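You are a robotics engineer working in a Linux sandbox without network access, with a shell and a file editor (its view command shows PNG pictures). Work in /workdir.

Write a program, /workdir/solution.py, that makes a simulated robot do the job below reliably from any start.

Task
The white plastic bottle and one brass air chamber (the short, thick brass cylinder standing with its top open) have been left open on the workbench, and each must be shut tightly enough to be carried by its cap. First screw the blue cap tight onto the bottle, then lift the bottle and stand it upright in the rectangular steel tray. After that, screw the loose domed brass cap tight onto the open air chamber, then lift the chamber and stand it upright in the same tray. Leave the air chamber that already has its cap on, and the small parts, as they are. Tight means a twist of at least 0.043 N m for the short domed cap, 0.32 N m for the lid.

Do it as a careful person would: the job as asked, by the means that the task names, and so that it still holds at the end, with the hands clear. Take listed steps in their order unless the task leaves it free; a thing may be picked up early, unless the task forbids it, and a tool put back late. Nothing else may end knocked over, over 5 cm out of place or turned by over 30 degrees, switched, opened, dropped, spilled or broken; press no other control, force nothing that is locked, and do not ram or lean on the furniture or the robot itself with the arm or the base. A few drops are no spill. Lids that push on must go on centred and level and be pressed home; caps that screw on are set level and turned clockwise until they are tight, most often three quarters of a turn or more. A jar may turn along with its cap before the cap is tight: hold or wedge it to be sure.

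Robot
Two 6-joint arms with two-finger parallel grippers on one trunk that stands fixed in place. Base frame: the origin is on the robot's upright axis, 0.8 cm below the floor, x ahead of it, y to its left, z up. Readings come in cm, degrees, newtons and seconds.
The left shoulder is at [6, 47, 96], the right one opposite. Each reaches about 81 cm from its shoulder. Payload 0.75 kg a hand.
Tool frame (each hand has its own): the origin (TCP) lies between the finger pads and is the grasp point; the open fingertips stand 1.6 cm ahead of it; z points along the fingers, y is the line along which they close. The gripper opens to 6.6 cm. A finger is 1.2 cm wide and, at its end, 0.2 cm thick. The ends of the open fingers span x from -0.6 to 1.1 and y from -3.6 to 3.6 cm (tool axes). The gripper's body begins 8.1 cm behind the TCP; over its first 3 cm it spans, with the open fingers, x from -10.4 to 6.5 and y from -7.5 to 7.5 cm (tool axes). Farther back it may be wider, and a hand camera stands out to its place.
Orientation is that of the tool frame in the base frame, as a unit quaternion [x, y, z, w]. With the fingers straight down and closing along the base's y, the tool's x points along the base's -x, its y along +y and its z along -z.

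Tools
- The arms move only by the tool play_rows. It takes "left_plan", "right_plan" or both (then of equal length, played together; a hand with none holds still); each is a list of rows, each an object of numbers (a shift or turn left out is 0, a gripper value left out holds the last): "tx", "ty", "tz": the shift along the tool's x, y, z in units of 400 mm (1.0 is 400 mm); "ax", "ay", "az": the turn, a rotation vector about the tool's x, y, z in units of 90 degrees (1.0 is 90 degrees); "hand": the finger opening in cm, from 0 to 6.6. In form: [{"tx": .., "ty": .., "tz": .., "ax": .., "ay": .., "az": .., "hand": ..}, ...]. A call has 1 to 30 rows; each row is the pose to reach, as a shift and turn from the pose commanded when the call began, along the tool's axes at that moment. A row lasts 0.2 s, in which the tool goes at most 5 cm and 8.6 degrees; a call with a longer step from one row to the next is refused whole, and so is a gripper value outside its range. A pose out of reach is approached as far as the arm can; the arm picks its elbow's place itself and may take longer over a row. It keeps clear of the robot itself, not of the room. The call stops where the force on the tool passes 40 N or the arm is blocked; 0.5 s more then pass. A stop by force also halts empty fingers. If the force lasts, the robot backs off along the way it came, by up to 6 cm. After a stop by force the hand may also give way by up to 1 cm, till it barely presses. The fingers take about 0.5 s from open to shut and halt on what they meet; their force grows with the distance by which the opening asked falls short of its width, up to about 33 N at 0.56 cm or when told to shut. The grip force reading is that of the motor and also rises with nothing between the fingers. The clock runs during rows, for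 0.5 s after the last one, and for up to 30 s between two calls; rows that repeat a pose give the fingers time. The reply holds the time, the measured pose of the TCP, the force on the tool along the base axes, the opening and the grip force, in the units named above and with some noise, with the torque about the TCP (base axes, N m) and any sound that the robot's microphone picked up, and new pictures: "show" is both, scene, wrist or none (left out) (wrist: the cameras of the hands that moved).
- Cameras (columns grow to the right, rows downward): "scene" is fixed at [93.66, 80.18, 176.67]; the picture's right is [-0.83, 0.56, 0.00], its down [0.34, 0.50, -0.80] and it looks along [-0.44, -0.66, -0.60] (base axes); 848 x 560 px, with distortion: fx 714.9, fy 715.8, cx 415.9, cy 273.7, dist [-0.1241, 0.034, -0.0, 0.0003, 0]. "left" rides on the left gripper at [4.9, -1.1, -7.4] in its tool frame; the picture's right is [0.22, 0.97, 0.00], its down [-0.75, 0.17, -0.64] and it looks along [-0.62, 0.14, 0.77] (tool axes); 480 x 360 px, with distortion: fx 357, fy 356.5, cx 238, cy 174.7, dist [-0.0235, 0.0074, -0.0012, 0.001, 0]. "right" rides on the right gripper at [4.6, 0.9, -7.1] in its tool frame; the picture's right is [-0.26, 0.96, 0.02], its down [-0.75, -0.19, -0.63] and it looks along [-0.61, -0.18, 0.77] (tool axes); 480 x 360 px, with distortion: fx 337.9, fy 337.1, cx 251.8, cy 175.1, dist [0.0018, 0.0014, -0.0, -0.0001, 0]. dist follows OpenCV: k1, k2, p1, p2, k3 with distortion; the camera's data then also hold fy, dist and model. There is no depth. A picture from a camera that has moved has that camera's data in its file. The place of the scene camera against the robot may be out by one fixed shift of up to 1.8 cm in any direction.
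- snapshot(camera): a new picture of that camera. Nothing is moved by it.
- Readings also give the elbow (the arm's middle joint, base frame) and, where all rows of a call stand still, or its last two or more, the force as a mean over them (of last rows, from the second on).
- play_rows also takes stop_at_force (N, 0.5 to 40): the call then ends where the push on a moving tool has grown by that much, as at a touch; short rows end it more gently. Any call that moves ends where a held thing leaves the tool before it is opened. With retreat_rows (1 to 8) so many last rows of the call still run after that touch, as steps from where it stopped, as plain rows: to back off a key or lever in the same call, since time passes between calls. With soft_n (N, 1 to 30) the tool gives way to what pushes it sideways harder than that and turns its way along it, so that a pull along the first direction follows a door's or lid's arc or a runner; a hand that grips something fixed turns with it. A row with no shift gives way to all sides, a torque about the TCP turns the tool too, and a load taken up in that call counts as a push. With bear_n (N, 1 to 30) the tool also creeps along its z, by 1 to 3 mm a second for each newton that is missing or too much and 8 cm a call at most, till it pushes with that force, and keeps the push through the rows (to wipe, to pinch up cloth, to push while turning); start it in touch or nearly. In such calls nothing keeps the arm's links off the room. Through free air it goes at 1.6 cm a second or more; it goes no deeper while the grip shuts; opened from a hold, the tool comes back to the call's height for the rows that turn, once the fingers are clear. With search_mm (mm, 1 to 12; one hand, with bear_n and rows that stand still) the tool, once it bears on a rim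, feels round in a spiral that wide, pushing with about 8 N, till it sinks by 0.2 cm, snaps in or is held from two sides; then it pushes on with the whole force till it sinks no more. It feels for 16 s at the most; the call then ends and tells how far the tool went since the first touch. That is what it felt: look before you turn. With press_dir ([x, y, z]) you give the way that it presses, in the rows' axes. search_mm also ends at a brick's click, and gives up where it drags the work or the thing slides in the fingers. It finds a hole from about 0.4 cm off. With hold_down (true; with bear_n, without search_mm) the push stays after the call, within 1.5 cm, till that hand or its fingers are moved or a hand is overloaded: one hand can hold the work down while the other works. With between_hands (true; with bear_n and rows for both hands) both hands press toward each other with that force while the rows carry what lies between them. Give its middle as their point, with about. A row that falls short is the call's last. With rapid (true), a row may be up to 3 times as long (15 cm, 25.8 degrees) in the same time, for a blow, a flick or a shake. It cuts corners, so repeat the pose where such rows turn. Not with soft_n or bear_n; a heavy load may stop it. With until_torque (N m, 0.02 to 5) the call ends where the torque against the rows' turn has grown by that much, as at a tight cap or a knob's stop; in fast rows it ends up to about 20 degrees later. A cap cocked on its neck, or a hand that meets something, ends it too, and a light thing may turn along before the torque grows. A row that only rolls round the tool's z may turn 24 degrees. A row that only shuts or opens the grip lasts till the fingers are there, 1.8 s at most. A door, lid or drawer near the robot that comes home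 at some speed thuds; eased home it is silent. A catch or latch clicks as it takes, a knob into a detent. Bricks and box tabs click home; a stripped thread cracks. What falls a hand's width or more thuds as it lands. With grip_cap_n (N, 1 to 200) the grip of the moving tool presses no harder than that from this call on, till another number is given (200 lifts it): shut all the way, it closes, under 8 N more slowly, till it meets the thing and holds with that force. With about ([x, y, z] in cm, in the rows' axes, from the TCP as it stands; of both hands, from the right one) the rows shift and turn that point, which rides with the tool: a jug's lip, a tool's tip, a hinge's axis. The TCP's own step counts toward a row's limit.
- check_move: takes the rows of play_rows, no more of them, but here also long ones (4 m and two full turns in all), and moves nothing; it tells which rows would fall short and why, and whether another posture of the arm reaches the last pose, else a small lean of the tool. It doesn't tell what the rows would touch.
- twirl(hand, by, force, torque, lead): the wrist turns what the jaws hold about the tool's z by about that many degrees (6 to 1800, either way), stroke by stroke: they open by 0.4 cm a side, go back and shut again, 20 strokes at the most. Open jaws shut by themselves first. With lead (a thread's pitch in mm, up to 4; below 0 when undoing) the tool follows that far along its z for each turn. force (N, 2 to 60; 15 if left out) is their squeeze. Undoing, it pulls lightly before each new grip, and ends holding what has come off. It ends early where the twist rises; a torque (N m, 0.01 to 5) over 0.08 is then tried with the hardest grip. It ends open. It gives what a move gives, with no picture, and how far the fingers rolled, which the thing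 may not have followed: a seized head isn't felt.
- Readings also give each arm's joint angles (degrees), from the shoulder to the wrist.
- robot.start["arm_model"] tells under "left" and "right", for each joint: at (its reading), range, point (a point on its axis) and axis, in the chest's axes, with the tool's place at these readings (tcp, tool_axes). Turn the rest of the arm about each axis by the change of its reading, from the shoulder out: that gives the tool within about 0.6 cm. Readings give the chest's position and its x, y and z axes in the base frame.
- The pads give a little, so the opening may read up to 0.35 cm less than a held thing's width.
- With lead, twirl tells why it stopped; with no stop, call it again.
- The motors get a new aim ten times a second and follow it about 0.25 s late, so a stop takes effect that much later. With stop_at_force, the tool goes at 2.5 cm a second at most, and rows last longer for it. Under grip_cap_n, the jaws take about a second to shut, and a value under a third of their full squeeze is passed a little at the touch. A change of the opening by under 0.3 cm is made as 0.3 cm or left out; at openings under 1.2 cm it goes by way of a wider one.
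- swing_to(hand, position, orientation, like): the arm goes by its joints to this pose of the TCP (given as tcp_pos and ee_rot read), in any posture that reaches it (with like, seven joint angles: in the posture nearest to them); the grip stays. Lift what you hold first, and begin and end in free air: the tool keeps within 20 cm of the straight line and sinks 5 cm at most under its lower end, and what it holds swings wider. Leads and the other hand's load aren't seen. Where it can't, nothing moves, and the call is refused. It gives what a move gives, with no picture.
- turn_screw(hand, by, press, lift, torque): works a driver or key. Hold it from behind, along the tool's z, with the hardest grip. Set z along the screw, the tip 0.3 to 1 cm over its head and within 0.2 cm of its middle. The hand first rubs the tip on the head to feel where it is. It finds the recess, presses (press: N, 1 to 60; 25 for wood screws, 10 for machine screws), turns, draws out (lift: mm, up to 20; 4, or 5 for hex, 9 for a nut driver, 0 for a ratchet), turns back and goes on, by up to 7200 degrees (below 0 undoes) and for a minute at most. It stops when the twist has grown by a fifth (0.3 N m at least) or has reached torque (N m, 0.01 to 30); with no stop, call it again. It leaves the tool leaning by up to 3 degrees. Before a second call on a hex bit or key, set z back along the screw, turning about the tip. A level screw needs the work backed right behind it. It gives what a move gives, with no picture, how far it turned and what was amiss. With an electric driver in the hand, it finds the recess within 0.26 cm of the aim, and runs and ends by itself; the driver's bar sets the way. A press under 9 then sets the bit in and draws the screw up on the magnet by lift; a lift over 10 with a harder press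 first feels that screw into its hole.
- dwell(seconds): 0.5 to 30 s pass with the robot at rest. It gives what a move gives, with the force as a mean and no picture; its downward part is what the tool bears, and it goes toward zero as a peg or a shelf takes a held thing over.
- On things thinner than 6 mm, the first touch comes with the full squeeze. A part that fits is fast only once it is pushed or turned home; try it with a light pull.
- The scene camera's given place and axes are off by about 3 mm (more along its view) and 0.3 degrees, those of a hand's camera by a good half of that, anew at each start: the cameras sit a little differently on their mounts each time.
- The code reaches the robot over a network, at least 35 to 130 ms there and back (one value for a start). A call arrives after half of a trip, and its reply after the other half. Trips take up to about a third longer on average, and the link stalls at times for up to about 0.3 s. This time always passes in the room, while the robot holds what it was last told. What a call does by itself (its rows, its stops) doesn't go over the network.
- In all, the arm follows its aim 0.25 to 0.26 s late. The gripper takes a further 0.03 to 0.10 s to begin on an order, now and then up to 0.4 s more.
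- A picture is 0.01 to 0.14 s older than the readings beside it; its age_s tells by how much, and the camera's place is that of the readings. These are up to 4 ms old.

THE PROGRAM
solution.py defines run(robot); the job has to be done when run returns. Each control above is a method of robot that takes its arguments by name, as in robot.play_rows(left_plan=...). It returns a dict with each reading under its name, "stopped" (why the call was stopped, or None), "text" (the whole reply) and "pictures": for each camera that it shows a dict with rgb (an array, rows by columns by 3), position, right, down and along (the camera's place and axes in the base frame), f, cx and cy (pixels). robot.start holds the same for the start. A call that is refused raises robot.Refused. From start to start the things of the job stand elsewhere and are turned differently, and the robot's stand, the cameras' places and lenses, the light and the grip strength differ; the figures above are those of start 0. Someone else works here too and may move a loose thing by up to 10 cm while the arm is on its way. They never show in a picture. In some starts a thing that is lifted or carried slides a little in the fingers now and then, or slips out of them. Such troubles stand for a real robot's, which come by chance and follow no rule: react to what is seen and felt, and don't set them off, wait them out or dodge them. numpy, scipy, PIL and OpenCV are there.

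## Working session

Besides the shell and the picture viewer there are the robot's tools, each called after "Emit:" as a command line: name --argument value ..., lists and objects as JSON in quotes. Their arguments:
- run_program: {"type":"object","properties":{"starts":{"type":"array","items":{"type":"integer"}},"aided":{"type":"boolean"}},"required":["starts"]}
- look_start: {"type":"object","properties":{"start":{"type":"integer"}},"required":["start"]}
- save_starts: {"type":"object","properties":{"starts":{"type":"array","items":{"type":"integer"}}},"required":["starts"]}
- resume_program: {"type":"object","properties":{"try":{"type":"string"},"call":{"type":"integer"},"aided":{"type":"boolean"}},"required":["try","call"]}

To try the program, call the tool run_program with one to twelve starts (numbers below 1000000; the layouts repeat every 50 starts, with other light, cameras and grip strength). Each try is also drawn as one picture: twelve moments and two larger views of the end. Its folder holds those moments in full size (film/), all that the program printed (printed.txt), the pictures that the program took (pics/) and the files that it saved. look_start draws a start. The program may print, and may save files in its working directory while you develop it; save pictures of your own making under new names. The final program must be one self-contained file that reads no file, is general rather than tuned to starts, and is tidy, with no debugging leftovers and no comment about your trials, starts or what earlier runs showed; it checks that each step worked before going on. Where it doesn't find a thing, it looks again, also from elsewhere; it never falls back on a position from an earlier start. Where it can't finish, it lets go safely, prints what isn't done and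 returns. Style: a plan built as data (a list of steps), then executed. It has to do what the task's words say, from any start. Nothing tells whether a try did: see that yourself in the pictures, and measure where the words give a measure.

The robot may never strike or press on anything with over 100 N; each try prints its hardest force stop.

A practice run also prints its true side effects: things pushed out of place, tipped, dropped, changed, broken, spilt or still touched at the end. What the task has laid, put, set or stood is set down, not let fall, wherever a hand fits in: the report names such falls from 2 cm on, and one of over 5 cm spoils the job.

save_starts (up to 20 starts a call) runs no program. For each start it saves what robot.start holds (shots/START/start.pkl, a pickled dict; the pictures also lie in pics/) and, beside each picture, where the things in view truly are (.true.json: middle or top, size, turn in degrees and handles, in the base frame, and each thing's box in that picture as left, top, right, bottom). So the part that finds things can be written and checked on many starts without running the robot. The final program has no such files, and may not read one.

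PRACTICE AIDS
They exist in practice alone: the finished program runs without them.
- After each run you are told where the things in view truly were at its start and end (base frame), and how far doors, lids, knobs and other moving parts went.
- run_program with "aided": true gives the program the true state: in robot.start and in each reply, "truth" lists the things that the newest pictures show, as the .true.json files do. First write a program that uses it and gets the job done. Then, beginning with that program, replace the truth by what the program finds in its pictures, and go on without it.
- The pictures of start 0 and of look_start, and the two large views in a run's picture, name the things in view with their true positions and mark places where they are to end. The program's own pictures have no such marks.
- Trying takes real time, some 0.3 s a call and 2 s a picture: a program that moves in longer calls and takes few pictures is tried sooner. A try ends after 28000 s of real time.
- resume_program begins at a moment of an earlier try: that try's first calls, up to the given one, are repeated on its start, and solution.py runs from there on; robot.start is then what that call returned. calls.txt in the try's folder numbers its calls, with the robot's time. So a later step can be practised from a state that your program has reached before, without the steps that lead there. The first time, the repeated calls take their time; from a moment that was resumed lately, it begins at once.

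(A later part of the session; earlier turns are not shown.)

Emit:
run_program --starts '[176,68,120,29,12,500012]' --aided true

```text
start 176: the program ran to its end; ended at 824 s after 516 calls; force stops 6, the hardest at 45 N; side effects: none; picture: runs/036_start176/film.png
truly, at the start (base frame, cm): bottle of cleaning concentrate middle [46.7, 8.9, 96.9], turned 85.0 degrees; parts tray top [59.1, -24.8, 88.9], turned 15.0 degrees; air chamber middle [66.3, 21.5, 90.6], turned -32.0 degrees; lid middle [53.8, 9.1, 89.3], turned -92.0 degrees; short domed cap middle [57.3, 24.0, 90.4], turned -92.0 degrees
truly, at the end (base frame, cm): bottle of cleaning concentrate middle [45.9, 16.4, 96.9], turned 73.0 degrees; parts tray top [59.1, -24.8, 88.9], turned 15.0 degrees; air chamber middle [66.3, 21.5, 90.6], turned -32.0 degrees; lid middle [45.9, 16.4, 104.8], turned 161.0 degrees
truly, parts that move: parts scale tare button slides from 0 (shut) to 2 (open) mm: -0 at the start, -0 to -0 on the way, -0 at the end; cleaner timer turns from 0 (shut) to 270 (open) degrees: 0 at the start, 0 to 0 on the way, 0 at the end; clamp ram slides from 0 (shut) to 32 (open) mm: 0 at the start, 0 to 0 on the way, 0 at the end; clamp lever turns from 0 (shut) to 90 (open) degrees: 0 at the start, 0 to 0 on the way, 0 at the end; sealing pad slides from 0 (shut) to 13 (open) mm: -0 at the start, -0 to -0 on the way, -0 at the end; vent button slides from 0 (shut) to 4 (open) mm: -0 at the start, -0 to -0 on the way, -0 at the end
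66 the right row 1 (right hand): the held thing left the tool
72 while taking the hands away: the right row 1 (right hand): the force on the tool passed its limit at 45 N
182 the bottle is not seen where it should be
256 the right row 1 (right hand): the force on the tool passed its limit at 40 N
257 while taking the hands away: the right row 4 (right hand): the force on the tool passed its limit at 40 N
323 the right row 1 (right hand): the force on the tool passed its limit at 40 N
504 capped bottle: tight at 0.60 N m
510 the right row 1 (right hand): the force on the tool passed its limit at 40 N
511 while taking the hands away: the right row 13 (right hand): the force on the tool passed its limit at 40 N
516 not done: stand the bottle in the tray; set the domed cap on the air chamber; screw the domed cap tight; stand the air chamber in the tray

start 68: the program ran to its end; ended at 580 s after 373 calls; force stops 0; side effects: none; picture: runs/036_start68/film.png
truly, at the start (base frame, cm): bottle of cleaning concentrate middle [53.6, -7.9, 97.4], turned 88.0 degrees; parts tray top [51.7, -25.2, 89.4], turned -177.0 degrees; air chamber middle [56.9, 10.7, 91.1], turned 52.0 degrees; steel parts tray middle [51.7, -25.2, 90.1], turned -177.0 degrees; lid middle [50.9, 7.3, 89.8], turned -94.0 degrees; short domed cap middle [55.1, 22.1, 91.0], turned -94.0 degrees
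truly, at the end (base frame, cm): bottle of cleaning concentrate middle [55.3, -24.9, 97.8], turned 70.0 degrees; parts tray top [51.7, -25.2, 89.4], turned -177.0 degrees; air chamber middle [47.2, -23.3, 91.5], turned -164.0 degrees; short domed cap middle [47.2, -23.3, 95.1], turned -169.0 degrees; lid middle [55.3, -24.9, 105.8], turned 105.0 degrees; steel parts tray middle [51.7, -25.2, 90.1], turned -177.0 degrees
truly, parts that move: parts scale tare button slides from 0 (shut) to 2 (open) mm: -0 at the start, -0 to -0 on the way, -0 at the end; cleaner timer turns from 0 (shut) to 270 (open) degrees: 0 at the start, 0 to 0 on the way, 0 at the end; sealing pad slides from 0 (shut) to 13 (open) mm: -0 at the start, -0 to -0 on the way, -0 at the end; vent button slides from 0 (shut) to 4 (open) mm: -0 at the start, -0 to -0 on the way, -0 at the end; clamp lever turns from 0 (shut) to 90 (open) degrees: 0 at the start, 0 to 0 on the way, 0 at the end; clamp ram slides from 0 (shut) to 32 (open) mm: 0 at the start, 0 to 0 on the way, 0 at the end; hand pump slides from 0 (shut) to 40 (open) mm: -0 at the start, -0 to -0 on the way, -0 at the end
137 capped bottle: tight at 0.48 N m
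305 capped air chamber: tight at 0.16 N m

start 120: the program ran to its end; ended at 671 s after 412 calls; force stops 0; side effects: none; picture: runs/036_start120/film.png
truly, at the start (base frame, cm): bottle of cleaning concentrate middle [29.0, -17.0, 95.7], turned -109.0 degrees; parts tray top [37.0, -35.2, 87.7], turned -57.0 degrees; air chamber middle [49.3, 4.1, 89.4], turned 0.0 degrees; parts scale tare button middle [34.7, 60.8, 89.2], slid to -0.0 (shut 0.0, open 0.2); steel parts tray middle [37.0, -35.2, 88.4], turned -57.0 degrees; lid middle [38.1, 1.0, 88.1], turned -93.0 degrees; parts scale middle [43.6, 65.8, 88.2], turned -93.0 degrees; knurled ring nut middle [55.4, -15.9, 87.6], turned -140.0 degrees; threaded pipe nipple middle [56.8, -9.1, 87.9], turned -83.0 degrees; threaded pipe nipple middle [57.5, -10.3, 87.9], turned -83.0 degrees; threaded pipe nipple middle [56.6, -7.8, 87.9], turned -83.0 degrees; threaded pipe nipple middle [56.5, -6.5, 87.9], turned -83.0 degrees; threaded pipe nipple middle [56.0, -5.3, 87.9], turned -84.0 degrees; threaded pipe nipple middle [56.0, -4.0, 87.9], turned -84.0 degrees; knurled ring nut middle [59.5, -15.6, 87.6], turned -100.0 degrees; wire basket middle [59.3, 37.9, 91.9], turned -93.0 degrees
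truly, at the end (base frame, cm): bottle of cleaning concentrate middle [39.0, -37.1, 96.1], turned -147.0 degrees; parts tray top [37.0, -35.2, 87.7], turned -57.0 degrees; air chamber middle [33.2, -32.6, 89.8], turned 135.0 degrees; lid middle [39.0, -37.1, 104.0], turned 112.0 degrees; short domed cap middle [33.2, -32.6, 93.3], turned -147.0 degrees; steel parts tray middle [37.0, -35.2, 88.4], turned -57.0 degrees; parts scale tare button middle [34.7, 60.8, 89.2], slid to -0.0 (shut 0.0, open 0.2); clamp ram middle [57.1, -53.1, 104.3], slid to 0.0 (shut 0.0, open 3.2); clamp lever middle [59.2, -51.0, 108.3], turned to 0.0 degrees (shut 0.0, open 90.0); sealing pad middle [57.1, -53.1, 97.6], slid to -0.0 (shut 0.0, open 1.3); parts scale middle [43.6, 65.8, 88.2], turned -93.0 degrees; hand pump middle [55.6, -63.1, 99.6], slid to -0.0 (shut 0.0, open 4.0)
truly, parts that move: parts scale tare button slides from 0 (shut) to 2 (open) mm: -0 at the start, -0 to -0 on the way, -0 at the end; clamp ram slides from 0 (shut) to 32 (open) mm: 0 at the start, 0 to 0 on the way, 0 at the end; clamp lever turns from 0 (shut) to 90 (open) degrees: 0 at the start, 0 to 0 on the way, 0 at the end; vent button slides from 0 (shut) to 4 (open) mm: -0 at the start, -0 to -0 on the way, -0 at the end; cleaner timer turns from 0 (shut) to 270 (open) degrees: 0 at the start, 0 to 0 on the way, 0 at the end; sealing pad slides from 0 (shut) to 13 (open) mm: -0 at the start, -0 to -0 on the way, -0 at the end; hand pump slides from 0 (shut) to 40 (open) mm: -0 at the start, -0 to -0 on the way, -0 at the end; gauge needle turns from 0 (shut) to 275 (open) degrees: -0 at the start, -0 to -0 on the way, -0 at the end
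156 capped bottle: tight at 0.48 N m
193 the air chamber is not seen where it should be
364 capped air chamber: tight at 0.20 N m

start 29: the program ran to its end; ended at 527 s after 321 calls; force stops 0; side effects: none; picture: runs/036_start29/film.png
truly, at the start (base frame, cm): bottle of cleaning concentrate middle [32.7, -0.3, 96.8], turned 150.0 degrees; parts tray top [41.0, -23.4, 88.8], turned 36.0 degrees; air chamber middle [51.1, 23.2, 90.5], turned 20.0 degrees; lid middle [38.8, 12.2, 89.2], turned -89.0 degrees; short domed cap middle [41.6, 27.3, 90.4], turned -89.0 degrees; clamp ram middle [61.7, -40.4, 105.4], slid to 0.0 (shut 0.0, open 3.2); hand pump middle [60.9, -50.4, 100.7], slid to -0.0 (shut 0.0, open 4.0); clamp lever middle [63.7, -38.1, 109.4], turned to 0.0 degrees (shut 0.0, open 90.0); sealing pad middle [61.7, -40.4, 98.7], slid to -0.0 (shut 0.0, open 1.3); steel parts tray middle [41.0, -23.4, 89.5], turned 36.0 degrees; lid of the wax tin middle [56.0, -59.5, 90.4], turned -89.0 degrees; vent button middle [59.8, -45.9, 91.6], slid to -0.0 (shut 0.0, open 0.4); tin of wax middle [56.0, -59.5, 89.5], turned -89.0 degrees; threaded pipe nipple middle [55.6, 12.3, 89.0], turned -76.0 degrees; threaded pipe nipple middle [56.1, 11.1, 89.0], turned -76.0 degrees; threaded pipe nipple middle [56.7, 9.9, 89.0], turned -76.0 degrees
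truly, at the end (base frame, cm): bottle of cleaning concentrate middle [44.2, -22.0, 97.2], turned 113.0 degrees; parts tray top [41.0, -23.4, 88.8], turned 36.0 degrees; air chamber middle [36.1, -24.7, 90.9], turned 147.0 degrees; short domed cap middle [36.1, -24.7, 94.5], turned -174.0 degrees; lid middle [44.2, -22.0, 105.2], turned -127.0 degrees; steel parts tray middle [41.0, -23.4, 89.5], turned 36.0 degrees; clamp ram middle [61.7, -40.4, 105.4], slid to 0.0 (shut 0.0, open 3.2); clamp lever middle [63.7, -38.1, 109.4], turned to 0.0 degrees (shut 0.0, open 90.0); hand pump middle [60.9, -50.4, 100.7], slid to -0.0 (shut 0.0, open 4.0); sealing pad middle [61.7, -40.4, 98.7], slid to -0.0 (shut 0.0, open 1.3)
truly, parts that move: clamp ram slides from 0 (shut) to 32 (open) mm: 0 at the start, 0 to 0 on the way, 0 at the end; hand pump slides from 0 (shut) to 40 (open) mm: -0 at the start, -0 to -0 on the way, -0 at the end; clamp lever turns from 0 (shut) to 90 (open) degrees: 0 at the start, 0 to 0 on the way, 0 at the end; sealing pad slides from 0 (shut) to 13 (open) mm: -0 at the start, -0 to -0 on the way, -0 at the end; vent button slides from 0 (shut) to 4 (open) mm: -0 at the start, -0 to -0 on the way, -0 at the end; gauge needle turns from 0 (shut) to 275 (open) degrees: -0 at the start, -0 to -0 on the way, -0 at the end; cleaner timer turns from 0 (shut) to 270 (open) degrees: 0 at the start, 0 to 0 on the way, 0 at the end
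134 capped bottle: tight at 0.51 N m
278 capped air chamber: tight at 0.17 N m

start 12: the program ran to its end; ended at 992 s after 564 calls; force stops 0; side effects: none; picture: runs/036_start12/film.png
truly, at the start (base frame, cm): bottle of cleaning concentrate middle [30.7, 3.5, 96.3], turned 14.0 degrees; parts tray top [34.9, -11.1, 88.3], turned 5.0 degrees; air chamber middle [41.7, 20.0, 90.0], turned 131.0 degrees; clamp ram middle [54.0, -41.8, 104.9], slid to 0.0 (shut 0.0, open 3.2); short domed cap middle [36.1, 26.6, 89.9], turned -91.0 degrees; lid middle [32.9, 11.6, 88.7], turned -91.0 degrees; clamp lever middle [56.0, -39.5, 108.9], turned to 0.0 degrees (shut 0.0, open 90.0); hand pump middle [52.8, -51.7, 100.2], slid to -0.0 (shut 0.0, open 4.0); sealing pad middle [54.0, -41.8, 98.2], slid to -0.0 (shut 0.0, open 1.3); vent button middle [51.9, -47.2, 91.1], slid to -0.0 (shut 0.0, open 0.4); lid of the wax tin middle [47.7, -60.6, 89.9], turned -91.0 degrees; threaded pipe nipple middle [49.7, 11.1, 88.5], turned -78.0 degrees; gauge needle middle [59.6, -49.6, 98.2], turned to -0.0 degrees (shut 0.0, open 275.0); threaded pipe nipple middle [50.1, 9.9, 88.5], turned -78.0 degrees; tin of wax middle [47.7, -60.6, 89.0], turned -91.0 degrees; threaded pipe nipple middle [50.7, 8.7, 88.5], turned -78.0 degrees
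truly, at the end (base frame, cm): bottle of cleaning concentrate middle [38.2, -10.2, 96.7], turned 0.0 degrees; parts tray top [34.9, -11.1, 88.3], turned 5.0 degrees; air chamber middle [30.4, -13.1, 90.4], turned -30.0 degrees; clamp ram middle [54.0, -41.8, 104.9], slid to 0.0 (shut 0.0, open 3.2); clamp lever middle [56.0, -39.5, 108.9], turned to 0.0 degrees (shut 0.0, open 90.0); hand pump middle [52.8, -51.7, 100.2], slid to -0.0 (shut 0.0, open 4.0); sealing pad middle [54.0, -41.8, 98.2], slid to -0.0 (shut 0.0, open 1.3); short domed cap middle [30.4, -13.1, 94.0], turned -105.0 degrees; lid middle [38.2, -10.2, 104.6], turned 73.0 degrees; vent button middle [51.9, -47.2, 91.1], slid to -0.0 (shut 0.0, open 0.4); parts scale tare button middle [27.3, 71.2, 89.8], slid to -0.0 (shut 0.0, open 0.2); lid of the wax tin middle [47.7, -60.6, 89.9], turned -91.0 degrees; wire basket middle [52.7, 49.3, 92.5], turned -91.0 degrees; tin of wax middle [47.7, -60.6, 89.0], turned -91.0 degrees; gauge needle middle [59.6, -49.6, 98.2], turned to -0.0 degrees (shut 0.0, open 275.0); steel parts tray middle [34.9, -11.1, 89.0], turned 5.0 degrees
truly, parts that move: clamp ram slides from 0 (shut) to 32 (open) mm: 0 at the start, 0 to 0 on the way, 0 at the end; clamp lever turns from 0 (shut) to 90 (open) degrees: 0 at the start, 0 to 0 on the way, 0 at the end; hand pump slides from 0 (shut) to 40 (open) mm: -0 at the start, -0 to -0 on the way, -0 at the end; sealing pad slides from 0 (shut) to 13 (open) mm: -0 at the start, -0 to -0 on the way, -0 at the end; vent button slides from 0 (shut) to 4 (open) mm: -0 at the start, -0 to -0 on the way, -0 at the end; gauge needle turns from 0 (shut) to 275 (open) degrees: -0 at the start, -0 to -0 on the way, -0 at the end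; parts scale tare button slides from 0 (shut) to 2 (open) mm: -0 at the start, -0 to -0 on the way, -0 at the end; brass wire wheel turns from 0 (shut) to 360 (open) degrees: 0 at the start, 0 to 0 on the way, 0 at the end
139 capped bottle: tight at 0.57 N m
295 the fingers did not close on the capped air chamber
296 while taking the hands away: there is no free place for the capped air chamber
514 capped air chamber: tight at 0.17 N m

start 500012: the program ran to its end; ended at 564 s after 354 calls; force stops 0; side effects: none; picture: runs/036_start500012/film.png
truly, at the start (base frame, cm): bottle of cleaning concentrate middle [35.7, -1.6, 96.9], turned 14.0 degrees; parts tray top [39.8, -16.2, 88.9], turned 5.0 degrees; air chamber middle [46.7, 14.9, 90.6], turned 131.0 degrees; lid middle [37.8, 6.5, 89.3], turned -91.0 degrees; steel parts tray middle [39.8, -16.2, 89.6], turned 5.0 degrees; short domed cap middle [41.0, 21.5, 90.4], turned -91.0 degrees; threaded pipe nipple middle [54.6, 6.0, 89.1], turned -78.0 degrees; threaded pipe nipple middle [56.9, -2.9, 89.1], turned -80.0 degrees; threaded pipe nipple middle [56.7, -1.6, 89.1], turned -81.0 degrees; threaded pipe nipple middle [55.1, 4.8, 89.1], turned -78.0 degrees; threaded pipe nipple middle [56.0, 0.9, 89.1], turned -82.0 degrees; threaded pipe nipple middle [56.5, -0.3, 89.1], turned -80.0 degrees; threaded pipe nipple middle [57.6, -4.0, 89.1], turned -81.0 degrees; threaded pipe nipple middle [55.9, 2.2, 89.1], turned -82.0 degrees; knurled ring nut middle [57.8, -8.4, 88.8], turned -109.0 degrees; threaded pipe nipple middle [55.6, 3.6, 89.1], turned -78.0 degrees
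truly, at the end (base frame, cm): bottle of cleaning concentrate middle [43.2, -16.1, 97.3], turned -4.0 degrees; parts tray top [39.8, -16.2, 88.9], turned 5.0 degrees; air chamber middle [35.3, -14.7, 91.0], turned -86.0 degrees; lid middle [43.2, -16.1, 105.2], turned 129.0 degrees; parts scale tare button middle [32.2, 66.1, 90.4], slid to -0.0 (shut 0.0, open 0.2); short domed cap middle [35.3, -14.7, 94.5], turned -160.0 degrees; clamp ram middle [58.9, -46.9, 105.5], slid to 0.0 (shut 0.0, open 3.2); clamp lever middle [60.9, -44.7, 109.5], turned to 0.0 degrees (shut 0.0, open 90.0); sealing pad middle [58.9, -46.9, 98.8], slid to -0.0 (shut 0.0, open 1.3); steel parts tray middle [39.8, -16.2, 89.6], turned 5.0 degrees; hand pump middle [57.7, -56.8, 100.8], slid to -0.0 (shut 0.0, open 4.0); vent button middle [56.8, -52.3, 91.7], slid to -0.0 (shut 0.0, open 0.4); parts scale middle [40.9, 71.5, 89.4], turned -91.0 degrees; wire basket middle [57.7, 44.2, 93.1], turned -91.0 degrees
truly, parts that move: parts scale tare button slides from 0 (shut) to 2 (open) mm: -0 at the start, -0 to -0 on the way, -0 at the end; hand pump slides from 0 (shut) to 40 (open) mm: -0 at the start, -0 to -0 on the way, -0 at the end; vent button slides from 0 (shut) to 4 (open) mm: -0 at the start, -0 to -0 on the way, -0 at the end; cleaner timer turns from 0 (shut) to 270 (open) degrees: 0 at the start, 0 to 0 on the way, 0 at the end; clamp ram slides from 0 (shut) to 32 (open) mm: 0 at the start, 0 to 0 on the way, 0 at the end; clamp lever turns from 0 (shut) to 90 (open) degrees: 0 at the start, 0 to 0 on the way, 0 at the end; sealing pad slides from 0 (shut) to 13 (open) mm: -0 at the start, -0 to -0 on the way, -0 at the end
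153 capped bottle: tight at 0.76 N m
306 capped air chamber: tight at 0.25 N m
```

```bash
cd /workdir; cat tr.sh; cat t_calls.py; ./tr.sh 036_start176 55 330 | cut -c1-220 | head -90
```

```text
#!/bin/bash
# tr.sh run a b : trace lines without the survey's candidates
awk -v a=$2 -v b=$3 '$1>=a && $1<=b' runs/$1/trace.txt | awk '!/ find / || /=>/' | sed 's/ 180 \[.*=>/ =>/; s/  */ /g' | cut -c1-200
import sys,pickle,numpy as np
from offl import *
run,a,b=sys.argv[1],int(sys.argv[2]),int(sys.argv[3]);sides=sys.argv[4] if len(sys.argv)>4 else 'l'
L=pickle.load(open(f'runs/{run}/log.pkl','rb'));S=pickle.load(open(f'runs/{run}/state.pkl','rb'))
link=Link(Fake(L[0][2]));arms={h:Arm(link,h) for h in('left','right')}
for x,v in zip(arms.values(),S[3]): x.offsets,x.sag,x.mount_error,x.mount=v
print('level %.2f'%S[1])
for i,(n,k,r) in enumerate(L[:b+1]):
    link.readings.update(r)
    if i<a: continue
    o={q:v for q,v in k.items() if q in('bear_n','until_torque','camera','stop_at_force','search_mm')};p=[(q[0],len(v)) for q,v in k.items() if q.endswith('plan')]
    print(i,n[:4],*[f'{h}{c}' for h,c in p],*o.values(),*([] if n=='snapshot' else [f"{x.tool()[:3,3]} z{x.tool()[:2,2]*57.3} r{x.joints()[5]:.0f} op{x.opening()} F{x.reading('contact_force').round()} M{x.reading('moment')}" for x in arms.values() if x.side[0] in sides]),*[(t['name'][:7],t['centre'],t['yaw'],t['tilt']) for t in r.get('truth') or [] if t['name'] in NM and len(sys.argv)>5 and t['name'][:3] in sys.argv[5]])
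55 see bottle 0.73 [46.88 9.48 88.24] moved [ 0.02 0.31 -0.34] tilt 0.6 | true [46.7, 8.9, 96.9] 85.0 0
59 see bottle 0.82 [46.81 9.49 88.3 ] moved [-0.07 0.01 0.06] tilt 1.1 | true [46.7, 8.9, 96.9] 85.0 0
63 take right/bottle -> r[47.11 9.61 98.76] roll-0 op6.03 lean85 t97
66 ! stopped in row 1 (right hand): the held thing left the tool; the commanded pose is now the measured one
66 ## the right arm was stopped: stopped in row 1 (right hand): the held thing left the tool; the commanded pose is now the measured one
72 ! stopped in row 1 (right hand): the force on the tool passed its limit at 45 N (the readings are from after the stop); the commanded pose is now the measured one
72 ## while taking the hands away: the right arm was stopped: stopped in row 1 (right hand): the force on the tool passed its limit at 45 N (the readings are from after the stop); the commanded pose i
75 let_go right -> t112
77 leave -> t117
127 find bottle => [49. 14.1] 0 | true [48.9, 13.9, 96.9] 0
127 find tray 0 [ 59.2 -24.2] 0.77 474 [75.1 42.9] 0.41 -31 => [ 59.2 -24.2] 0 | true [59.1, -24.8, 89.6] 0
127 find air chamber => [66.5 21.8] 0 | true [66.3, 21.5, 90.6] 0
127 find blue cap => [53.9 9.4] 0 | true [53.8, 9.1, 89.3] 0
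127 find domed cap => [57.5 24.3] 0 | true [57.3, 24.0, 90.4] 0
127 survey -> t172
129 see bottle 0.78 [49.03 14.5 88.28] moved [ 0.02 0.36 -0.28] tilt 0.6 | true [48.9, 13.9, 96.9] 98.0 0
133 see bottle 0.84 [48.9 14.48 88.27] moved [-0.13 -0.02 -0.01] tilt 1.1 | true [48.9, 13.9, 96.9] 98.0 0
139 take right/bottle -> r[49.06 14.59 98.57] roll0 op6.11 lean85 t217
142 lift right -> r[ 49.17 14.66 100.83] roll0 op6.11 lean85 t220
144 carry_over right [48.5 -5. 88.5] -> r[ 48.48 -4.84 100.94] roll0 op6.03 lean85 t226
146 set_down right -> r[48.6 -5.02 99.34] roll0 op6.03 lean85 t229
149 see blue cap 0.89 [54.11 9.24 88.35] moved [ 0.19 -0.2 -0.11] tilt 0.4 | true [53.8, 9.1, 89.3] -92.0 0
153 see blue cap 0.89 [54.12 9.26 88.38] moved [0.02 0.01 0.02] tilt 0.8 | true [53.8, 9.1, 89.3] -92.0 0
159 take left/lid -> l[53.63 9.62 90.69] roll-1 op3.02 lean25 r[48.61 -5.04 99.32] roll0 op6.05 lean85 t246
161 see blue cap 0.92 [54.34 9.03 90.38] moved [ 0.05 -0.12 0. ] tilt 1.9 | true [53.9, 8.9, 91.3] -92.0 1
161 lift left -> l[53.79 9.54 92.69] roll-1 op3.02 lean25 r[48.61 -5.04 99.32] roll0 op6.05 lean85 t248
163 carry_over left [54.5 29.5 88.5] -> l[53.82 29.91 92.97] roll-2 op3.02 lean25 r[48.61 -5.04 99.32] roll0 op6.05 lean85 t254
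164 see blue cap 0.83 [54.51 29.6 90.67] moved [ 0.01 -0. -0. ] tilt 2.3 | true [54.1, 29.5, 91.6] -73.0 1
166 set_down left -> l[53.84 30. 90.7 ] roll-2 op3.02 lean25 r[48.62 -5.04 99.31] roll0 op6.05 lean85 t257
168 let_go left -> r[48.62 -5.05 99.32] roll0 op6.05 lean85 t261
172 lift right -> r[ 48.83 -4.93 101.18] roll0 op6.05 lean85 t268
175 carry_over right [44. 18.2 88.5] -> r[ 43.86 18.43 101.48] roll-67 op6.05 lean85 t276
177 set_down right -> r[ 44.06 18.41 100.23] roll-60 op6.05 lean85 t280
182 see bottle 0.53 [44.13 17.94 87.08] moved [ 0.06 -0.49 -1.46] tilt 2.4 | true [43.9, 17.6, 97.0] 88.0 5
182 ## the bottle is not seen where it should be
185 let_go right -> t295
190 leave -> t308
241 find bottle => [44.7 18.5] 0 | true [44.5, 18.3, 96.9] 0
241 find tray 0 [ 59.2 -24.2] 0.77 476 [ 62.1 -37.2] 0.40 -26 => [ 59.2 -24.2] 0 | true [59.1, -24.8, 89.6] 0
241 find air chamber => [66.6 21.8] 0 | true [66.3, 21.5, 90.6] 0
241 find blue cap => [54.3 29.9] 0 | true [54.1, 29.6, 89.3] 0
241 find domed cap => [57.5 24.3] 0 | true [57.3, 24.0, 90.4] 0
241 survey -> t365
243 see bottle 0.73 [44.63 18.86 88.31] moved [-0.07 0.39 -0.18] tilt 0.6 | true [44.5, 18.3, 96.9] 89.0 0
247 see bottle 0.83 [44.53 18.82 88.33] moved [-0.09 -0.04 0.03] tilt 1.0 | true [44.5, 18.3, 96.9] 89.0 0
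251 take right/bottle -> r[44.69 18.97 98.55] roll-3 op6.07 lean85 t407
256 ! stopped in row 1 (right hand): the force on the tool passed its limit at 40 N (the readings are from after the stop); the commanded pose is now the measured one
256 ## the right arm was stopped: stopped in row 1 (right hand): the force on the tool passed its limit at 40 N (the readings are from after the stop); the commanded pose is now the measured one
257 ! stopped in row 4 (right hand): the force on the tool passed its limit at 40 N (the readings are from after the stop); the commanded pose is now the measured one
257 ## while taking the hands away: the right arm was stopped: stopped in row 4 (right hand): the force on the tool passed its limit at 40 N (the readings are from after the stop); the commanded pose 
260 let_go right -> t420
262 leave -> t424
312 find bottle => [45.6 17.7] 0 | true [45.4, 17.5, 96.9] 0
312 find tray 0 [ 59.2 -24.2] 0.76 466 [75.2 43. ] 0.47 2 => [ 59.2 -24.2] 0 | true [59.1, -24.8, 89.6] 0
312 find air chamber => [66.5 21.8] 0 | true [66.3, 21.5, 90.6] 0
312 find blue cap => [54.2 29.9] 0 | true [54.1, 29.6, 89.3] 0
312 find domed cap => [57.4 24.3] 0 | true [57.3, 24.0, 90.4] 0
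312 survey -> t479
314 see bottle 0.76 [45.52 18.07 88.29] moved [-0.08 0.36 -0.23] tilt 0.6 | true [45.4, 17.5, 96.9] 92.0 0
317 see bottle 0.80 [45.44 18.03 88.27] moved [-0.08 -0.04 -0.02] tilt 1.0 | true [45.4, 17.5, 96.9] 92.0 0
320 take right/bottle -> r[45.59 18.15 98.5 ] roll-2 op6.15 lean85 t520
323 ! stopped in row 1 (right hand): the force on the tool passed its limit at 40 N (the readings are from after the stop); the commanded pose is now the measured one
323 ## the right arm was stopped: stopped in row 1 (right hand): the force on the tool passed its limit at 40 N (the readings are from after the stop); the commanded pose is now the measured one
326 let_go right -> t529
328 leave -> t533
```

```bash
cd /workdir && ./tr.sh 036_start12 230 420 | cut -c1-220 | head -70
```

```text
230 see capped air chamber 0.83 [43.96 19.05 88.2 ] moved [-0.1 -0.04 0.34] tilt 0.4 | true [43.5, 19.1, 90.0] 53.0 0
233 regrip left/chamber -> l[43.95 19.14 94.8 ] roll-152 op2.55 lean0.0 t402
237 see capped air chamber 0.82 [44.14 18.93 88.15] moved [-0.14 0. 0.3 ] tilt 0.8 | true [43.7, 19.0, 90.0] 45.0 0
240 regrip left/chamber -> l[44.23 18.85 94.84] roll-152 op2.54 lean0.0 t418
242 see capped air chamber 0.87 [44.04 19.02 89.68] moved [-0.02 -0.04 0.11] tilt 2.1 | true [43.7, 19.0, 91.4] 45.0 1
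242 lift left -> l[44.19 18.92 96.25] roll-152 op2.54 lean0.0 t419
243 carry_over left [38. 10. 87.9] -> l[38.03 9.99 96.72] roll-92 op2.54 lean0.0 t424
244 see capped air chamber 0.88 [38.1 10.12 90.1 ] moved [ 0.05 -0.02 -0.04] tilt 1.9 | true [37.8, 10.1, 91.9] -27.0 1
246 carry_over left [38. 10. 87.9] 5.5 -> l[ 37.97 9.93 100.32] roll-91 op2.54 lean0.0 t427
247 see capped air chamber 0.86 [38.12 10.05 93.7 ] moved [ 0.06 0.02 -0. ] tilt 1.7 | true [37.8, 10.0, 95.5] -28.0 1
251 see capped air chamber 0.83 [37.86 9.91 93.37] moved [-0.29 -0.19 -0.34] tilt 1.7 | true [37.8, 10.1, 95.5] -28.0 0
254 see capped air chamber 0.77 [37.97 9.98 93.4 ] moved [0.11 0.08 0.03] tilt 1.9 | true [37.8, 10.0, 95.5] -28.0 0
258 take right/chamber -> l[ 38.02 9.96 100.34] roll-91 op2.54 lean0.0 r[37.47 9.6 95.72] roll-25 op2.96 lean88 t444
259 ! stopped in row 12 (left hand): the torque grew by the amount asked; the commanded pose is now the measured one [-9 0.09] [-8 0.06] [-7 0.05] [-6 0.02] [-6 0.04] [-4 0.02] [-4 0.15] [-3 0.01] [-2
273 ! stopped in row 9 (left hand): the held thing left the tool; the commanded pose is now the measured one [47 0.06] [48 0.04] [49 0.08] [50 0.08] [51 0.08] [52 0.08] [53 0.06] [54 0.06] [55 0.09] [
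295 let_go left -> r[38.32 9.1 95.55] roll-24 op2.93 lean88 t489
295 ## the fingers did not close on the capped air chamber
296 see capped air chamber 0.37 [40.21 10.93 93.7 ] moved [1.49 1.35 0.48] tilt 33.6 | true [38.3, 9.2, 95.0] -32.0 55
296 ## while taking the hands away: there is no free place for the capped air chamber
298 let_go right -> t523
302 leave -> t534
354 find capped bottle => [ 38.4 -10.5] 0 | true [38.2, -10.2, 96.7] 0
354 find tray 0 [ 34.9 -11.2] 0.70 414 [53.9 45. ] 0.49 43 => [ 34.9 -11.2] 0 | true [34.9, -11.1, 89.0] 0
354 find capped air chamber => - | true [39.7, 4.8, 89.4] 90
354 find domed cap => - | true [37.9, 1.7, 89.4] 90
392 find capped bottle => [ 38.4 -10.5] 0 | true [38.2, -10.2, 96.7] 0
392 find tray 0 [ 34.9 -11.2] 0.74 684 [53.9 45. ] 0.44 10 => [ 34.9 -11.2] 0 | true [34.9, -11.1, 89.0] 0
392 see capped air chamber 0.66 [40.97 6.61 89.17] moved [ 0.01 -0.09 -0.07] tilt 89.3
392 see capped air chamber 0.39 [37.47 -0.12 89.12] moved [ 0.14 -0.2 -0.13] tilt 90.0 => [39.1 3.3] 89 | true [39.7, 4.8, 89.4] 90
392 find domed cap => - | true [37.9, 1.7, 89.4] 90
392 survey -> t676
395 see capped air chamber 0.71 [40.95 6.62 89.34] moved [-0.02 0. 0.17] tilt 88.8 | true [39.7, 4.8, 89.4] 151.0 90
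397 see capped air chamber 0.73 [41.01 6.7 89.3 ] moved [ 0.06 0.08 -0.05] tilt 88.1 | true [39.7, 4.8, 89.4] 151.0 90
399 take left/chamber -> l[39.34 3.82 89.84] roll-115 op2.97 lean0 t718
401 see capped air chamber 0.72 [41.16 6.74 91.17] moved [ 0.04 0.03 -0.07] tilt 87.8 | true [39.8, 4.8, 91.3] 151.0 90
401 lift left -> l[39.5 3.8 91.78] roll-115 op2.97 lean0 t720
402 carry_over left [36.5 5.5 87.9] -> l[36.89 5.71 92.01] roll-92 op2.97 lean0 t722
403 see capped air chamber 0.64 [39.62 7.73 91.36] moved [-0.01 0.05 -0.03] tilt 87.4 | true [37.6, 6.4, 91.5] 126.0 90
405 set_down left -> l[36.87 5.78 89.83] roll-91 op2.97 lean0 t726
407 let_go left -> t730
410 see capped air chamber 0.88 [39.45 7.81 89.68] moved [-0.15 0. 0.24] tilt 89.9 | true [37.5, 6.4, 89.4] 126.0 90
412 see capped air chamber 0.76 [39.52 7.83 89.72] moved [0.07 0.02 0.05] tilt 89.8 | true [37.5, 6.4, 89.4] 126.0 90
417 take left/chamber -> l[36.49 5.61 90.19] roll67 op2.97 lean-40 t750
419 see capped air chamber 0.63 [39.48 7.75 90.79] moved [ 0.03 0.04 -0.49] tilt 87.8 | true [37.4, 6.4, 91.0] 126.0 90
419 lift left -> l[36.42 5.5 91.74] roll68 op2.97 lean-40 t751
```

```bash
cd /workdir && grep -E "^(259|273) " runs/036_start12/trace.txt; python t_calls.py 036_start12 256 298 lr air,sho | cut -c1-260; cat runs/036_start12/calls.txt | sed -n '258,298p' | cut -c1-160 | head -5
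```

```text
259     ! stopped in row 12 (left hand): the torque grew by the amount asked; the commanded pose is now the measured one [-9 0.09] [-8 0.06] [-7 0.05] [-6 0.02] [-6 0.04] [-4 0.02] [-4 0.15] [-3 0.01] [-2 0.02] [-1 0.03] [0 0.12] [1 0.03] [2 0.05]
273     ! stopped in row 9 (left hand): the held thing left the tool; the commanded pose is now the measured one [47 0.06] [48 0.04] [49 0.08] [50 0.08] [51 0.08] [52 0.08] [53 0.06] [54 0.06] [55 0.09] [56 0.07] [57 0.06] [58 0.07] [59 0.07]
level 87.85
256 play r1 [ 38.02   9.96 100.33] z[ 0.07 -0.27] r-91 op2.54 F[-2.  1. -9.] M[-0.19 -0.26  0.05] [37.58  9.52 95.83] z[39.8  41.15] r-26 op5.4 F[ -7. -14.   4.] M[ 0.2  -0.29 -0.13] ('air cha', [37.8, 10.0, 95.5], -28.0, 0) ('short d', [37.8, 10.0, 99.1], -25
257 play r1 [ 38.02   9.96 100.33] z[ 0.07 -0.27] r-91 op2.54 F[-2.  2. -8.] M[-0.17 -0.27  0.05] [37.61  9.51 95.65] z[39.82 41.14] r-26 op5.4 F[ -4. -12.   6.] M[-0.28  0.35  0.12] ('air cha', [37.8, 10.0, 95.5], -28.0, 0) ('short d', [37.8, 10.0, 99.1], -25
258 play r2 [ 38.02   9.96 100.34] z[ 0.   -0.42] r-91 op2.54 F[-2.  2. -8.] M[-0.26 -0.29  0.04] [37.47  9.6  95.72] z[39.92 41.05] r-25 op2.96 F[-4. -8.  5.] M[-0.14  0.26  0.03] ('air cha', [37.8, 10.0, 95.5], -28.0, 0) ('short d', [37.8, 10.0, 99.1], -25.0
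259 play l30 0.1 [ 38.16  10.12 100.33] z[ 0.2  -0.15] r-9 op2.55 F[ 9. -9.  6.] M[ 0.28  0.33 -0.15] [37.75  9.47 95.71] z[40.05 40.93] r-25 op2.95 F[-1. -2. -0.] M[ 0.2  -0.31  0.01] ('air cha', [38.0, 9.9, 95.5], -31.0, 1) ('short d', [38.0, 9.9, 99.1], -10
260 play l1 [ 38.16  10.12 100.31] z[ 0.2  -0.15] r-9 op2.55 F[ 1. -1.  1.] M[0.15 0.28 0.08] [37.76  9.46 95.69] z[40.05 40.93] r-25 op2.95 F[-1. -2.  0.] M[ 0.14 -0.29 -0.1 ] ('air cha', [38.0, 9.9, 95.5], -31.0, 1) ('short d', [38.1, 9.9, 99.1], -101.0, 1)
261 play l1 [ 38.17  10.12 100.31] z[ 0.2  -0.13] r-8 op2.55 F[ 5. -4.  2.] M[-0.02  0.18  0.14] [37.76  9.46 95.69] z[40.05 40.93] r-25 op2.95 F[-1. -3. -1.] M[-0.03 -0.04  0.03] ('air cha', [38.0, 9.9, 95.5], -31.0, 1) ('short d', [38.1, 9.9, 99.1], -102.0, 
262 play l1 [ 38.17  10.12 100.31] z[ 0.3  -0.16] r-7 op2.55 F[ 5. -5.  2.] M[-0.04  0.16  0.16] [37.76  9.46 95.69] z[40.12 40.85] r-25 op2.95 F[-1. -3.  0.] M[-0.05 -0.02  0.06] ('air cha', [38.1, 9.9, 95.5], -31.0, 1) ('short d', [38.1, 9.9, 99.1], -103.0, 
263 play l1 [ 38.17  10.13 100.31] z[ 0.19 -0.1 ] r-6 op2.55 F[ 5. -6.  2.] M[-0.09  0.19  0.12] [37.76  9.46 95.69] z[40.12 40.85] r-25 op2.95 F[-0. -4.  0.] M[-0.1  -0.01  0.07] ('air cha', [38.1, 9.9, 95.5], -31.0, 1) ('short d', [38.0, 9.9, 99.1], -104.0, 
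264 play l1 [ 38.17  10.13 100.31] z[ 0.18 -0.08] r-6 op2.55 F[-3.  3. -3.] M[-0.23  0.01  0.11] [37.76  9.46 95.69] z[39.99 40.98] r-25 op2.95 F[-0. -3.  0.] M[-0.06 -0.01  0.04] ('air cha', [38.1, 9.9, 95.5], -31.0, 1) ('short d', [38.0, 9.9, 99.1], -105.0, 
265 play l1 [ 38.18  10.13 100.31] z[ 0.28 -0.11] r-4 op2.55 F[-3.  4. -4.] M[-0.26  0.03  0.12] [37.76  9.46 95.69] z[39.99 40.98] r-25 op2.95 F[-1. -3.  0.] M[-0.05  0.    0.07] ('air cha', [38.1, 9.9, 95.5], -31.0, 1) ('short d', [38.0, 9.9, 99.1], -106.0, 
266 play l1 [ 38.18  10.13 100.31] z[ 0.28 -0.1 ] r-4 op2.55 F[-3.  4. -3.] M[-0.22 -0.01  0.27] [37.77  9.46 95.69] z[39.99 40.98] r-25 op2.95 F[-1. -2.  0.] M[-0.22  0.18 -0.02] ('air cha', [38.1, 9.9, 95.5], -31.0, 1) ('short d', [38.1, 9.9, 99.1], -106.0, 
267 play l1 [ 38.19  10.15 100.31] z[ 0.28 -0.08] r-3 op2.54 F[ 4. -4.  2.] M[-0.03  0.13  0.09] [37.79  9.44 95.69] z[39.99 40.98] r-25 op2.95 F[-1. -3.  2.] M[-0.1   0.13  0.07] ('air cha', [38.1, 9.9, 95.5], -31.0, 1) ('short d', [38.1, 9.8, 99.1], -106.0, 
268 play l1 [ 38.21  10.16 100.31] z[ 0.37 -0.11] r-2 op2.53 F[ 5. -4.  2.] M[-0.05  0.13  0.1 ] [37.81  9.43 95.68] z[39.99 40.98] r-25 op2.95 F[-0. -4.  0.] M[-0.11  0.11  0.06] ('air cha', [38.1, 9.9, 95.5], -31.0, 1) ('short d', [38.1, 9.8, 99.1], -106.0, 
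269 play l1 [ 38.21  10.18 100.32] z[ 0.37 -0.09] r-1 op2.52 F[ 5. -6.  2.] M[-0.07  0.08  0.11] [37.82  9.42 95.68] z[40.12 40.85] r-25 op2.95 F[ 0. -4.  0.] M[-0.14  0.07  0.05] ('air cha', [38.1, 9.9, 95.5], -31.0, 1) ('short d', [38.1, 9.8, 99.1], -106.0, 
270 play l1 [ 38.2   10.2  100.26] z[0.16 0.03] r0 op2.52 F[ 8. -8.  4.] M[0.   0.12 0.17] [37.79  9.44 95.64] z[40.12 40.85] r-25 op2.95 F[-0. -4.  0.] M[ 0.03 -0.12 -0.08] ('air cha', [38.1, 9.9, 95.4], -31.0, 1) ('short d', [38.1, 9.8, 99.0], -106.0, 1)
271 play l1 [ 38.22  10.21 100.25] z[ 0.26 -0.01] r1 op2.51 F[ 2. -1. -0.] M[-0.31 -0.1   0.17] [37.81  9.43 95.64] z[40.12 40.85] r-25 op2.95 F[-1. -4.  1.] M[-0.22  0.2   0.12] ('air cha', [38.1, 9.9, 95.4], -31.0, 1) ('short d', [38.1, 9.8, 99.0], -106.0, 1
272 play l1 [ 38.23  10.22 100.25] z[0.25 0.02] r2 op2.5 F[ 1.  1. -2.] M[-0.35 -0.1   0.17] [37.83  9.42 95.64] z[40.12 40.85] r-25 op2.95 F[-1. -3.  2.] M[-0.18  0.22  0.07] ('air cha', [38.2, 9.8, 95.4], -31.0, 1) ('short d', [38.2, 9.8, 99.0], -106.0, 1)
273 play l25 0.1 [ 38.27  10.38 100.31] z[0.05 0.32] r46 op0.0 F[ 9. -9.  6.] M[ 0.25  0.29 -0.03] [38.13  9.23 95.59] z[40.42 40.55] r-25 op2.93 F[-1.  2. -2.] M[ 0.21 -0.31 -0.1 ] ('air cha', [38.3, 9.5, 95.4], -26.0, 19) ('short d', [37.6, 8.6, 98.8], -93.0
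274 play l1 [ 38.28  10.39 100.24] z[0.12 0.24] r47 op0.0 F[ 9. -9.  6.] M[ 0.25  0.35 -0.01] [38.15  9.22 95.58] z[40.47 40.49] r-25 op2.93 F[-0.  0. -2.] M[ 0.2  -0.38 -0.13] ('air cha', [38.3, 9.5, 95.4], -26.0, 19) ('short d', [37.6, 8.6, 98.8], -93.0, 19)
275 play l1 [ 38.28  10.39 100.24] z[0.12 0.26] r48 op0.0 F[ 2. -1.  1.] M[0.2  0.28 0.03] [38.15  9.22 95.58] z[40.47 40.49] r-25 op2.93 F[ 0. -0. -2.] M[ 0.21 -0.34 -0.05] ('air cha', [38.3, 9.5, 95.4], -26.0, 19) ('short d', [37.6, 8.6, 98.8], -93.0, 19)
276 play l1 [ 38.28  10.39 100.24] z[0.12 0.28] r49 op0.0 F[-2.  2. -2.] M[-0.06  0.07  0.05] [38.15  9.22 95.58] z[40.47 40.49] r-25 op2.93 F[-1.  1. -0.] M[ 0.22 -0.33 -0.11] ('air cha', [38.3, 9.5, 95.4], -26.0, 19) ('short d', [37.6, 8.6, 98.8], -93.0, 19)
277 play l1 [ 38.28  10.4  100.24] z[0.04 0.39] r50 op0.0 F[-3.  3. -2.] M[-0.03  0.07  0.06] [38.15  9.22 95.58] z[40.47 40.49] r-25 op2.93 F[-0.  2. -1.] M[ 0.19 -0.33 -0.1 ] ('air cha', [38.3, 9.5, 95.4], -26.0, 19) ('short d', [37.6, 8.6, 98.8], -93.0, 19)
278 play l1 [ 38.28  10.41 100.24] z[0.11 0.32] r51 op0.0 F[ 6. -7.  4.] M[0.13 0.24 0.03] [38.15  9.22 95.58] z[40.47 40.49] r-25 op2.93 F[-1.  1. -2.] M[ 0.21 -0.31 -0.13] ('air cha', [38.3, 9.5, 95.4], -26.0, 19) ('short d', [37.6, 8.6, 98.8], -93.0, 19)
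279 play l1 [ 38.28  10.41 100.24] z[0.11 0.34] r52 op0.0 F[-4.  3. -2.] M[-0.03  0.09  0.06] [38.15  9.22 95.58] z[40.47 40.49] r-25 op2.93 F[ 0.  0. -2.] M[ 0.22 -0.3  -0.1 ] ('air cha', [38.3, 9.5, 95.4], -26.0, 19) ('short d', [37.6, 8.6, 98.8], -93.0, 19)
280 play l1 [ 38.28  10.41 100.24] z[0.11 0.36] r53 op0.0 F[-3.  3. -2.] M[-0.04  0.09  0.03] [38.15  9.22 95.58] z[40.47 40.49] r-25 op2.93 F[-1.  0. -2.] M[ 0.19 -0.3  -0.09] ('air cha', [38.3, 9.5, 95.4], -26.0, 19) ('short d', [37.6, 8.6, 98.8], -93.0, 19)
281 play l1 [ 38.28  10.41 100.24] z[0.11 0.37] r54 op0.0 F[-3.  3. -0.] M[-0.05  0.06  0.02] [38.15  9.22 95.58] z[40.47 40.49] r-25 op2.93 F[ 0.  1. -2.] M[ 0.19 -0.31 -0.1 ] ('air cha', [38.3, 9.5, 95.4], -26.0, 19) ('short d', [37.6, 8.6, 98.8], -93.0, 19)
282 play l1 [ 38.29  10.4  100.24] z[0.11 0.39] r55 op0.0 F[-3.  3. -2.] M[0.   0.07 0.05] [38.15  9.22 95.58] z[40.47 40.49] r-25 op2.93 F[-0.  0. -1.] M[ 0.2  -0.25 -0.13] ('air cha', [38.3, 9.5, 95.4], -26.0, 19) ('short d', [37.6, 8.6, 98.8], -93.0, 19)
283 play l1 [ 38.29  10.4  100.24] z[0.11 0.41] r56 op0.0 F[-3.  4. -2.] M[-0.07  0.06  0.03] [38.15  9.22 95.58] z[40.47 40.49] r-25 op2.93 F[ 0.  0. -2.] M[ 0.18 -0.35 -0.1 ] ('air cha', [38.3, 9.5, 95.4], -26.0, 19) ('short d', [37.6, 8.6, 98.8], -93.0, 19)
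284 play l1 [ 38.29  10.4  100.24] z[0.18 0.33] r57 op0.0 F[ 6. -7.  4.] M[0.13 0.24 0.02] [38.15  9.22 95.58] z[40.47 40.49] r-25 op2.93 F[ 0.  1. -1.] M[ 0.21 -0.3  -0.1 ] ('air cha', [38.3, 9.5, 95.4], -26.0, 19) ('short d', [37.6, 8.6, 98.8], -93.0, 19)
285 play l1 [ 38.29  10.41 100.24] z[0.18 0.35] r58 op0.0 F[ 2. -3.  0.] M[-0.11  0.06  0.03] [38.15  9.22 95.58] z[40.47 40.49] r-25 op2.93 F[-0.  1. -2.] M[ 0.21 -0.37 -0.12] ('air cha', [38.3, 9.5, 95.4], -26.0, 19) ('short d', [37.6, 8.6, 98.8], -93.0, 19)
286 play l1 [ 38.29  10.41 100.24] z[0.18 0.37] r59 op0.0 F[-2.  4. -2.] M[-0.07  0.12 -0.01] [38.15  9.22 95.58] z[40.47 40.49] r-25 op2.93 F[ 0.  0. -2.] M[ 0.2  -0.29 -0.14] ('air cha', [38.3, 9.5, 95.4], -26.0, 19) ('short d', [37.6, 8.6, 98.8], -93.0, 19)
287 play l16 0.1 [ 38.26  10.39 100.29] z[0.15 0.47] r150 op0.0 F[ 2. -3. -0.] M[-0.06  0.02  0.03] [38.14  9.22 95.57] z[40.47 40.49] r-25 op2.93 F[-1.  1. -0.] M[ 0.17 -0.28 -0.12] ('air cha', [38.3, 9.5, 95.3], -26.0, 21) ('short d', [37.5, 8.5, 98.7], -93.
288 play l2 [ 38.31  10.43 100.29] z[0.02 0.38] r150 op5.14 F[ 8. -9.  5.] M[0.38 0.2  0.  ] [38.33  9.1  95.56] z[40.65 40.31] r-24 op2.93 F[ 1. -0. -1.] M[ 0.27 -0.22 -0.11] ('air cha', [38.4, 9.3, 95.1], -31.0, 49) ('short d', [36.5, 7.3, 97.4], -82.0, 49)
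289 play l16 [ 38.21  10.34 100.2 ] z[0.06 0.35] r-149 op5.14 F[ 5. -6.  3.] M[ 0.12  0.02 -0.05] [38.36  9.08 95.55] z[40.69 40.26] r-24 op2.93 F[ 2.  1. -1.] M[ 0.23 -0.14 -0.22] ('air cha', [38.4, 9.2, 95.1], -31.0, 51) ('short d', [36.5, 7.2, 97.3], -81.0,
290 play l1 [ 38.71   9.64 100.7 ] z[ 0.94 -1.  ] r-152 op5.14 F[-13.  14.  -5.] M[ 0.35  0.12 -0.06] [38.36  9.08 95.55] z[40.69 40.26] r-24 op2.93 F[ 0.  1. -1.] M[ 0.22 -0.15 -0.21] ('air cha', [38.4, 9.2, 95.1], -31.0, 51) ('short d', [36.5, 7.2, 97.3], -8
291 play l1 [ 38.7    9.4  100.18] z[ 0.48 -0.48] r-152 op5.14 F[-14.  16.  -8.] M[-0.26 -0.23 -0.01] [38.36  9.08 95.55] z[40.69 40.26] r-24 op2.93 F[ 0.  1. -0.] M[ 0.25 -0.14 -0.2 ] ('air cha', [38.4, 9.2, 95.1], -31.0, 51) ('short d', [36.5, 7.2, 97.3], -8
292 play l1 [38.68  9.42 99.9 ] z[ 0.29 -0.33] r-152 op5.14 F[ 4. -3.  5.] M[ 0.28  0.34 -0.03] [38.36  9.08 95.55] z[40.69 40.26] r-24 op2.93 F[-0.  1. -1.] M[ 0.22 -0.23 -0.15] ('air cha', [38.4, 9.2, 95.0], -31.0, 52) ('short d', [36.5, 7.1, 97.2], -80.0, 5
293 play l2 [38.67  9.4  99.7 ] z[ 0.27 -0.17] r-151 op0.0 F[-8. 10. -2.] M[-0.17 -0.1  -0.05] [38.36  9.08 95.55] z[40.69 40.26] r-24 op2.93 F[-0.  1. -1.] M[ 0.21 -0.17 -0.21] ('air cha', [38.4, 9.2, 95.0], -32.0, 52) ('short d', [36.5, 7.1, 97.2], -80.0, 52
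294 play l2 [38.72  9.37 99.69] z[ 0.37 -0.24] r-151 op5.15 F[-4.  5. -1.] M[-0.32 -0.24 -0.07] [38.32  9.1  95.55] z[40.59 40.37] r-24 op2.93 F[ 0.  1. -0.] M[ 0.23 -0.14 -0.2 ] ('air cha', [38.3, 9.2, 95.0], -32.0, 55) ('short d', [36.3, 7.1, 97.0], -78.0, 5
295 play l9 [ 38.53   9.32 105.87] z[ 0.28 -0.69] r-151 op5.15 F[-16.  18. -11.] M[-0.3  -0.27 -0.03] [38.32  9.1  95.55] z[40.59 40.37] r-24 op2.93 F[-0.  1. -1.] M[ 0.21 -0.14 -0.19] ('air cha', [38.3, 9.2, 95.0], -32.0, 55) ('short d', [36.3, 7.1, 97.0], -7
296 snap right ('air cha', [38.3, 9.2, 95.0], -32.0, 55) ('short d', [36.3, 7.1, 97.0], -78.0, 55)
297 play r2 [ 38.53   9.32 105.88] z[ 0.28 -0.69] r-151 op5.15 F[-15.  18. -12.] M[-0.3  -0.27 -0.03] [38.25  9.12 95.49] z[40.7  40.24] r-25 op5.43 F[-2. -5.  0.] M[ 0.09 -0.19  0.  ] ('air cha', [39.2, 5.1, 89.4], 151.0, 90) ('short d', [37.4, 2.0, 89.4], 15
298 play r9 [ 38.53   9.31 105.88] z[ 0.28 -0.69] r-151 op5.15 F[-15.  19. -11.] M[-0.31 -0.22 -0.01] [34.08  4.9  96.2 ] z[39.52 41.41] r-21 op5.43 F[ 6. 15. -8.] M[-0.25  0.34  0.07] ('air cha', [39.7, 4.8, 89.4], 151.0, 90) ('short d', [37.9, 1.7, 89.4], 15
258 444.2 s play_rows
259 447.2 s play_rows
260 448.1 s play_rows
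261 448.9 s play_rows
262 449.8 s play_rows
```

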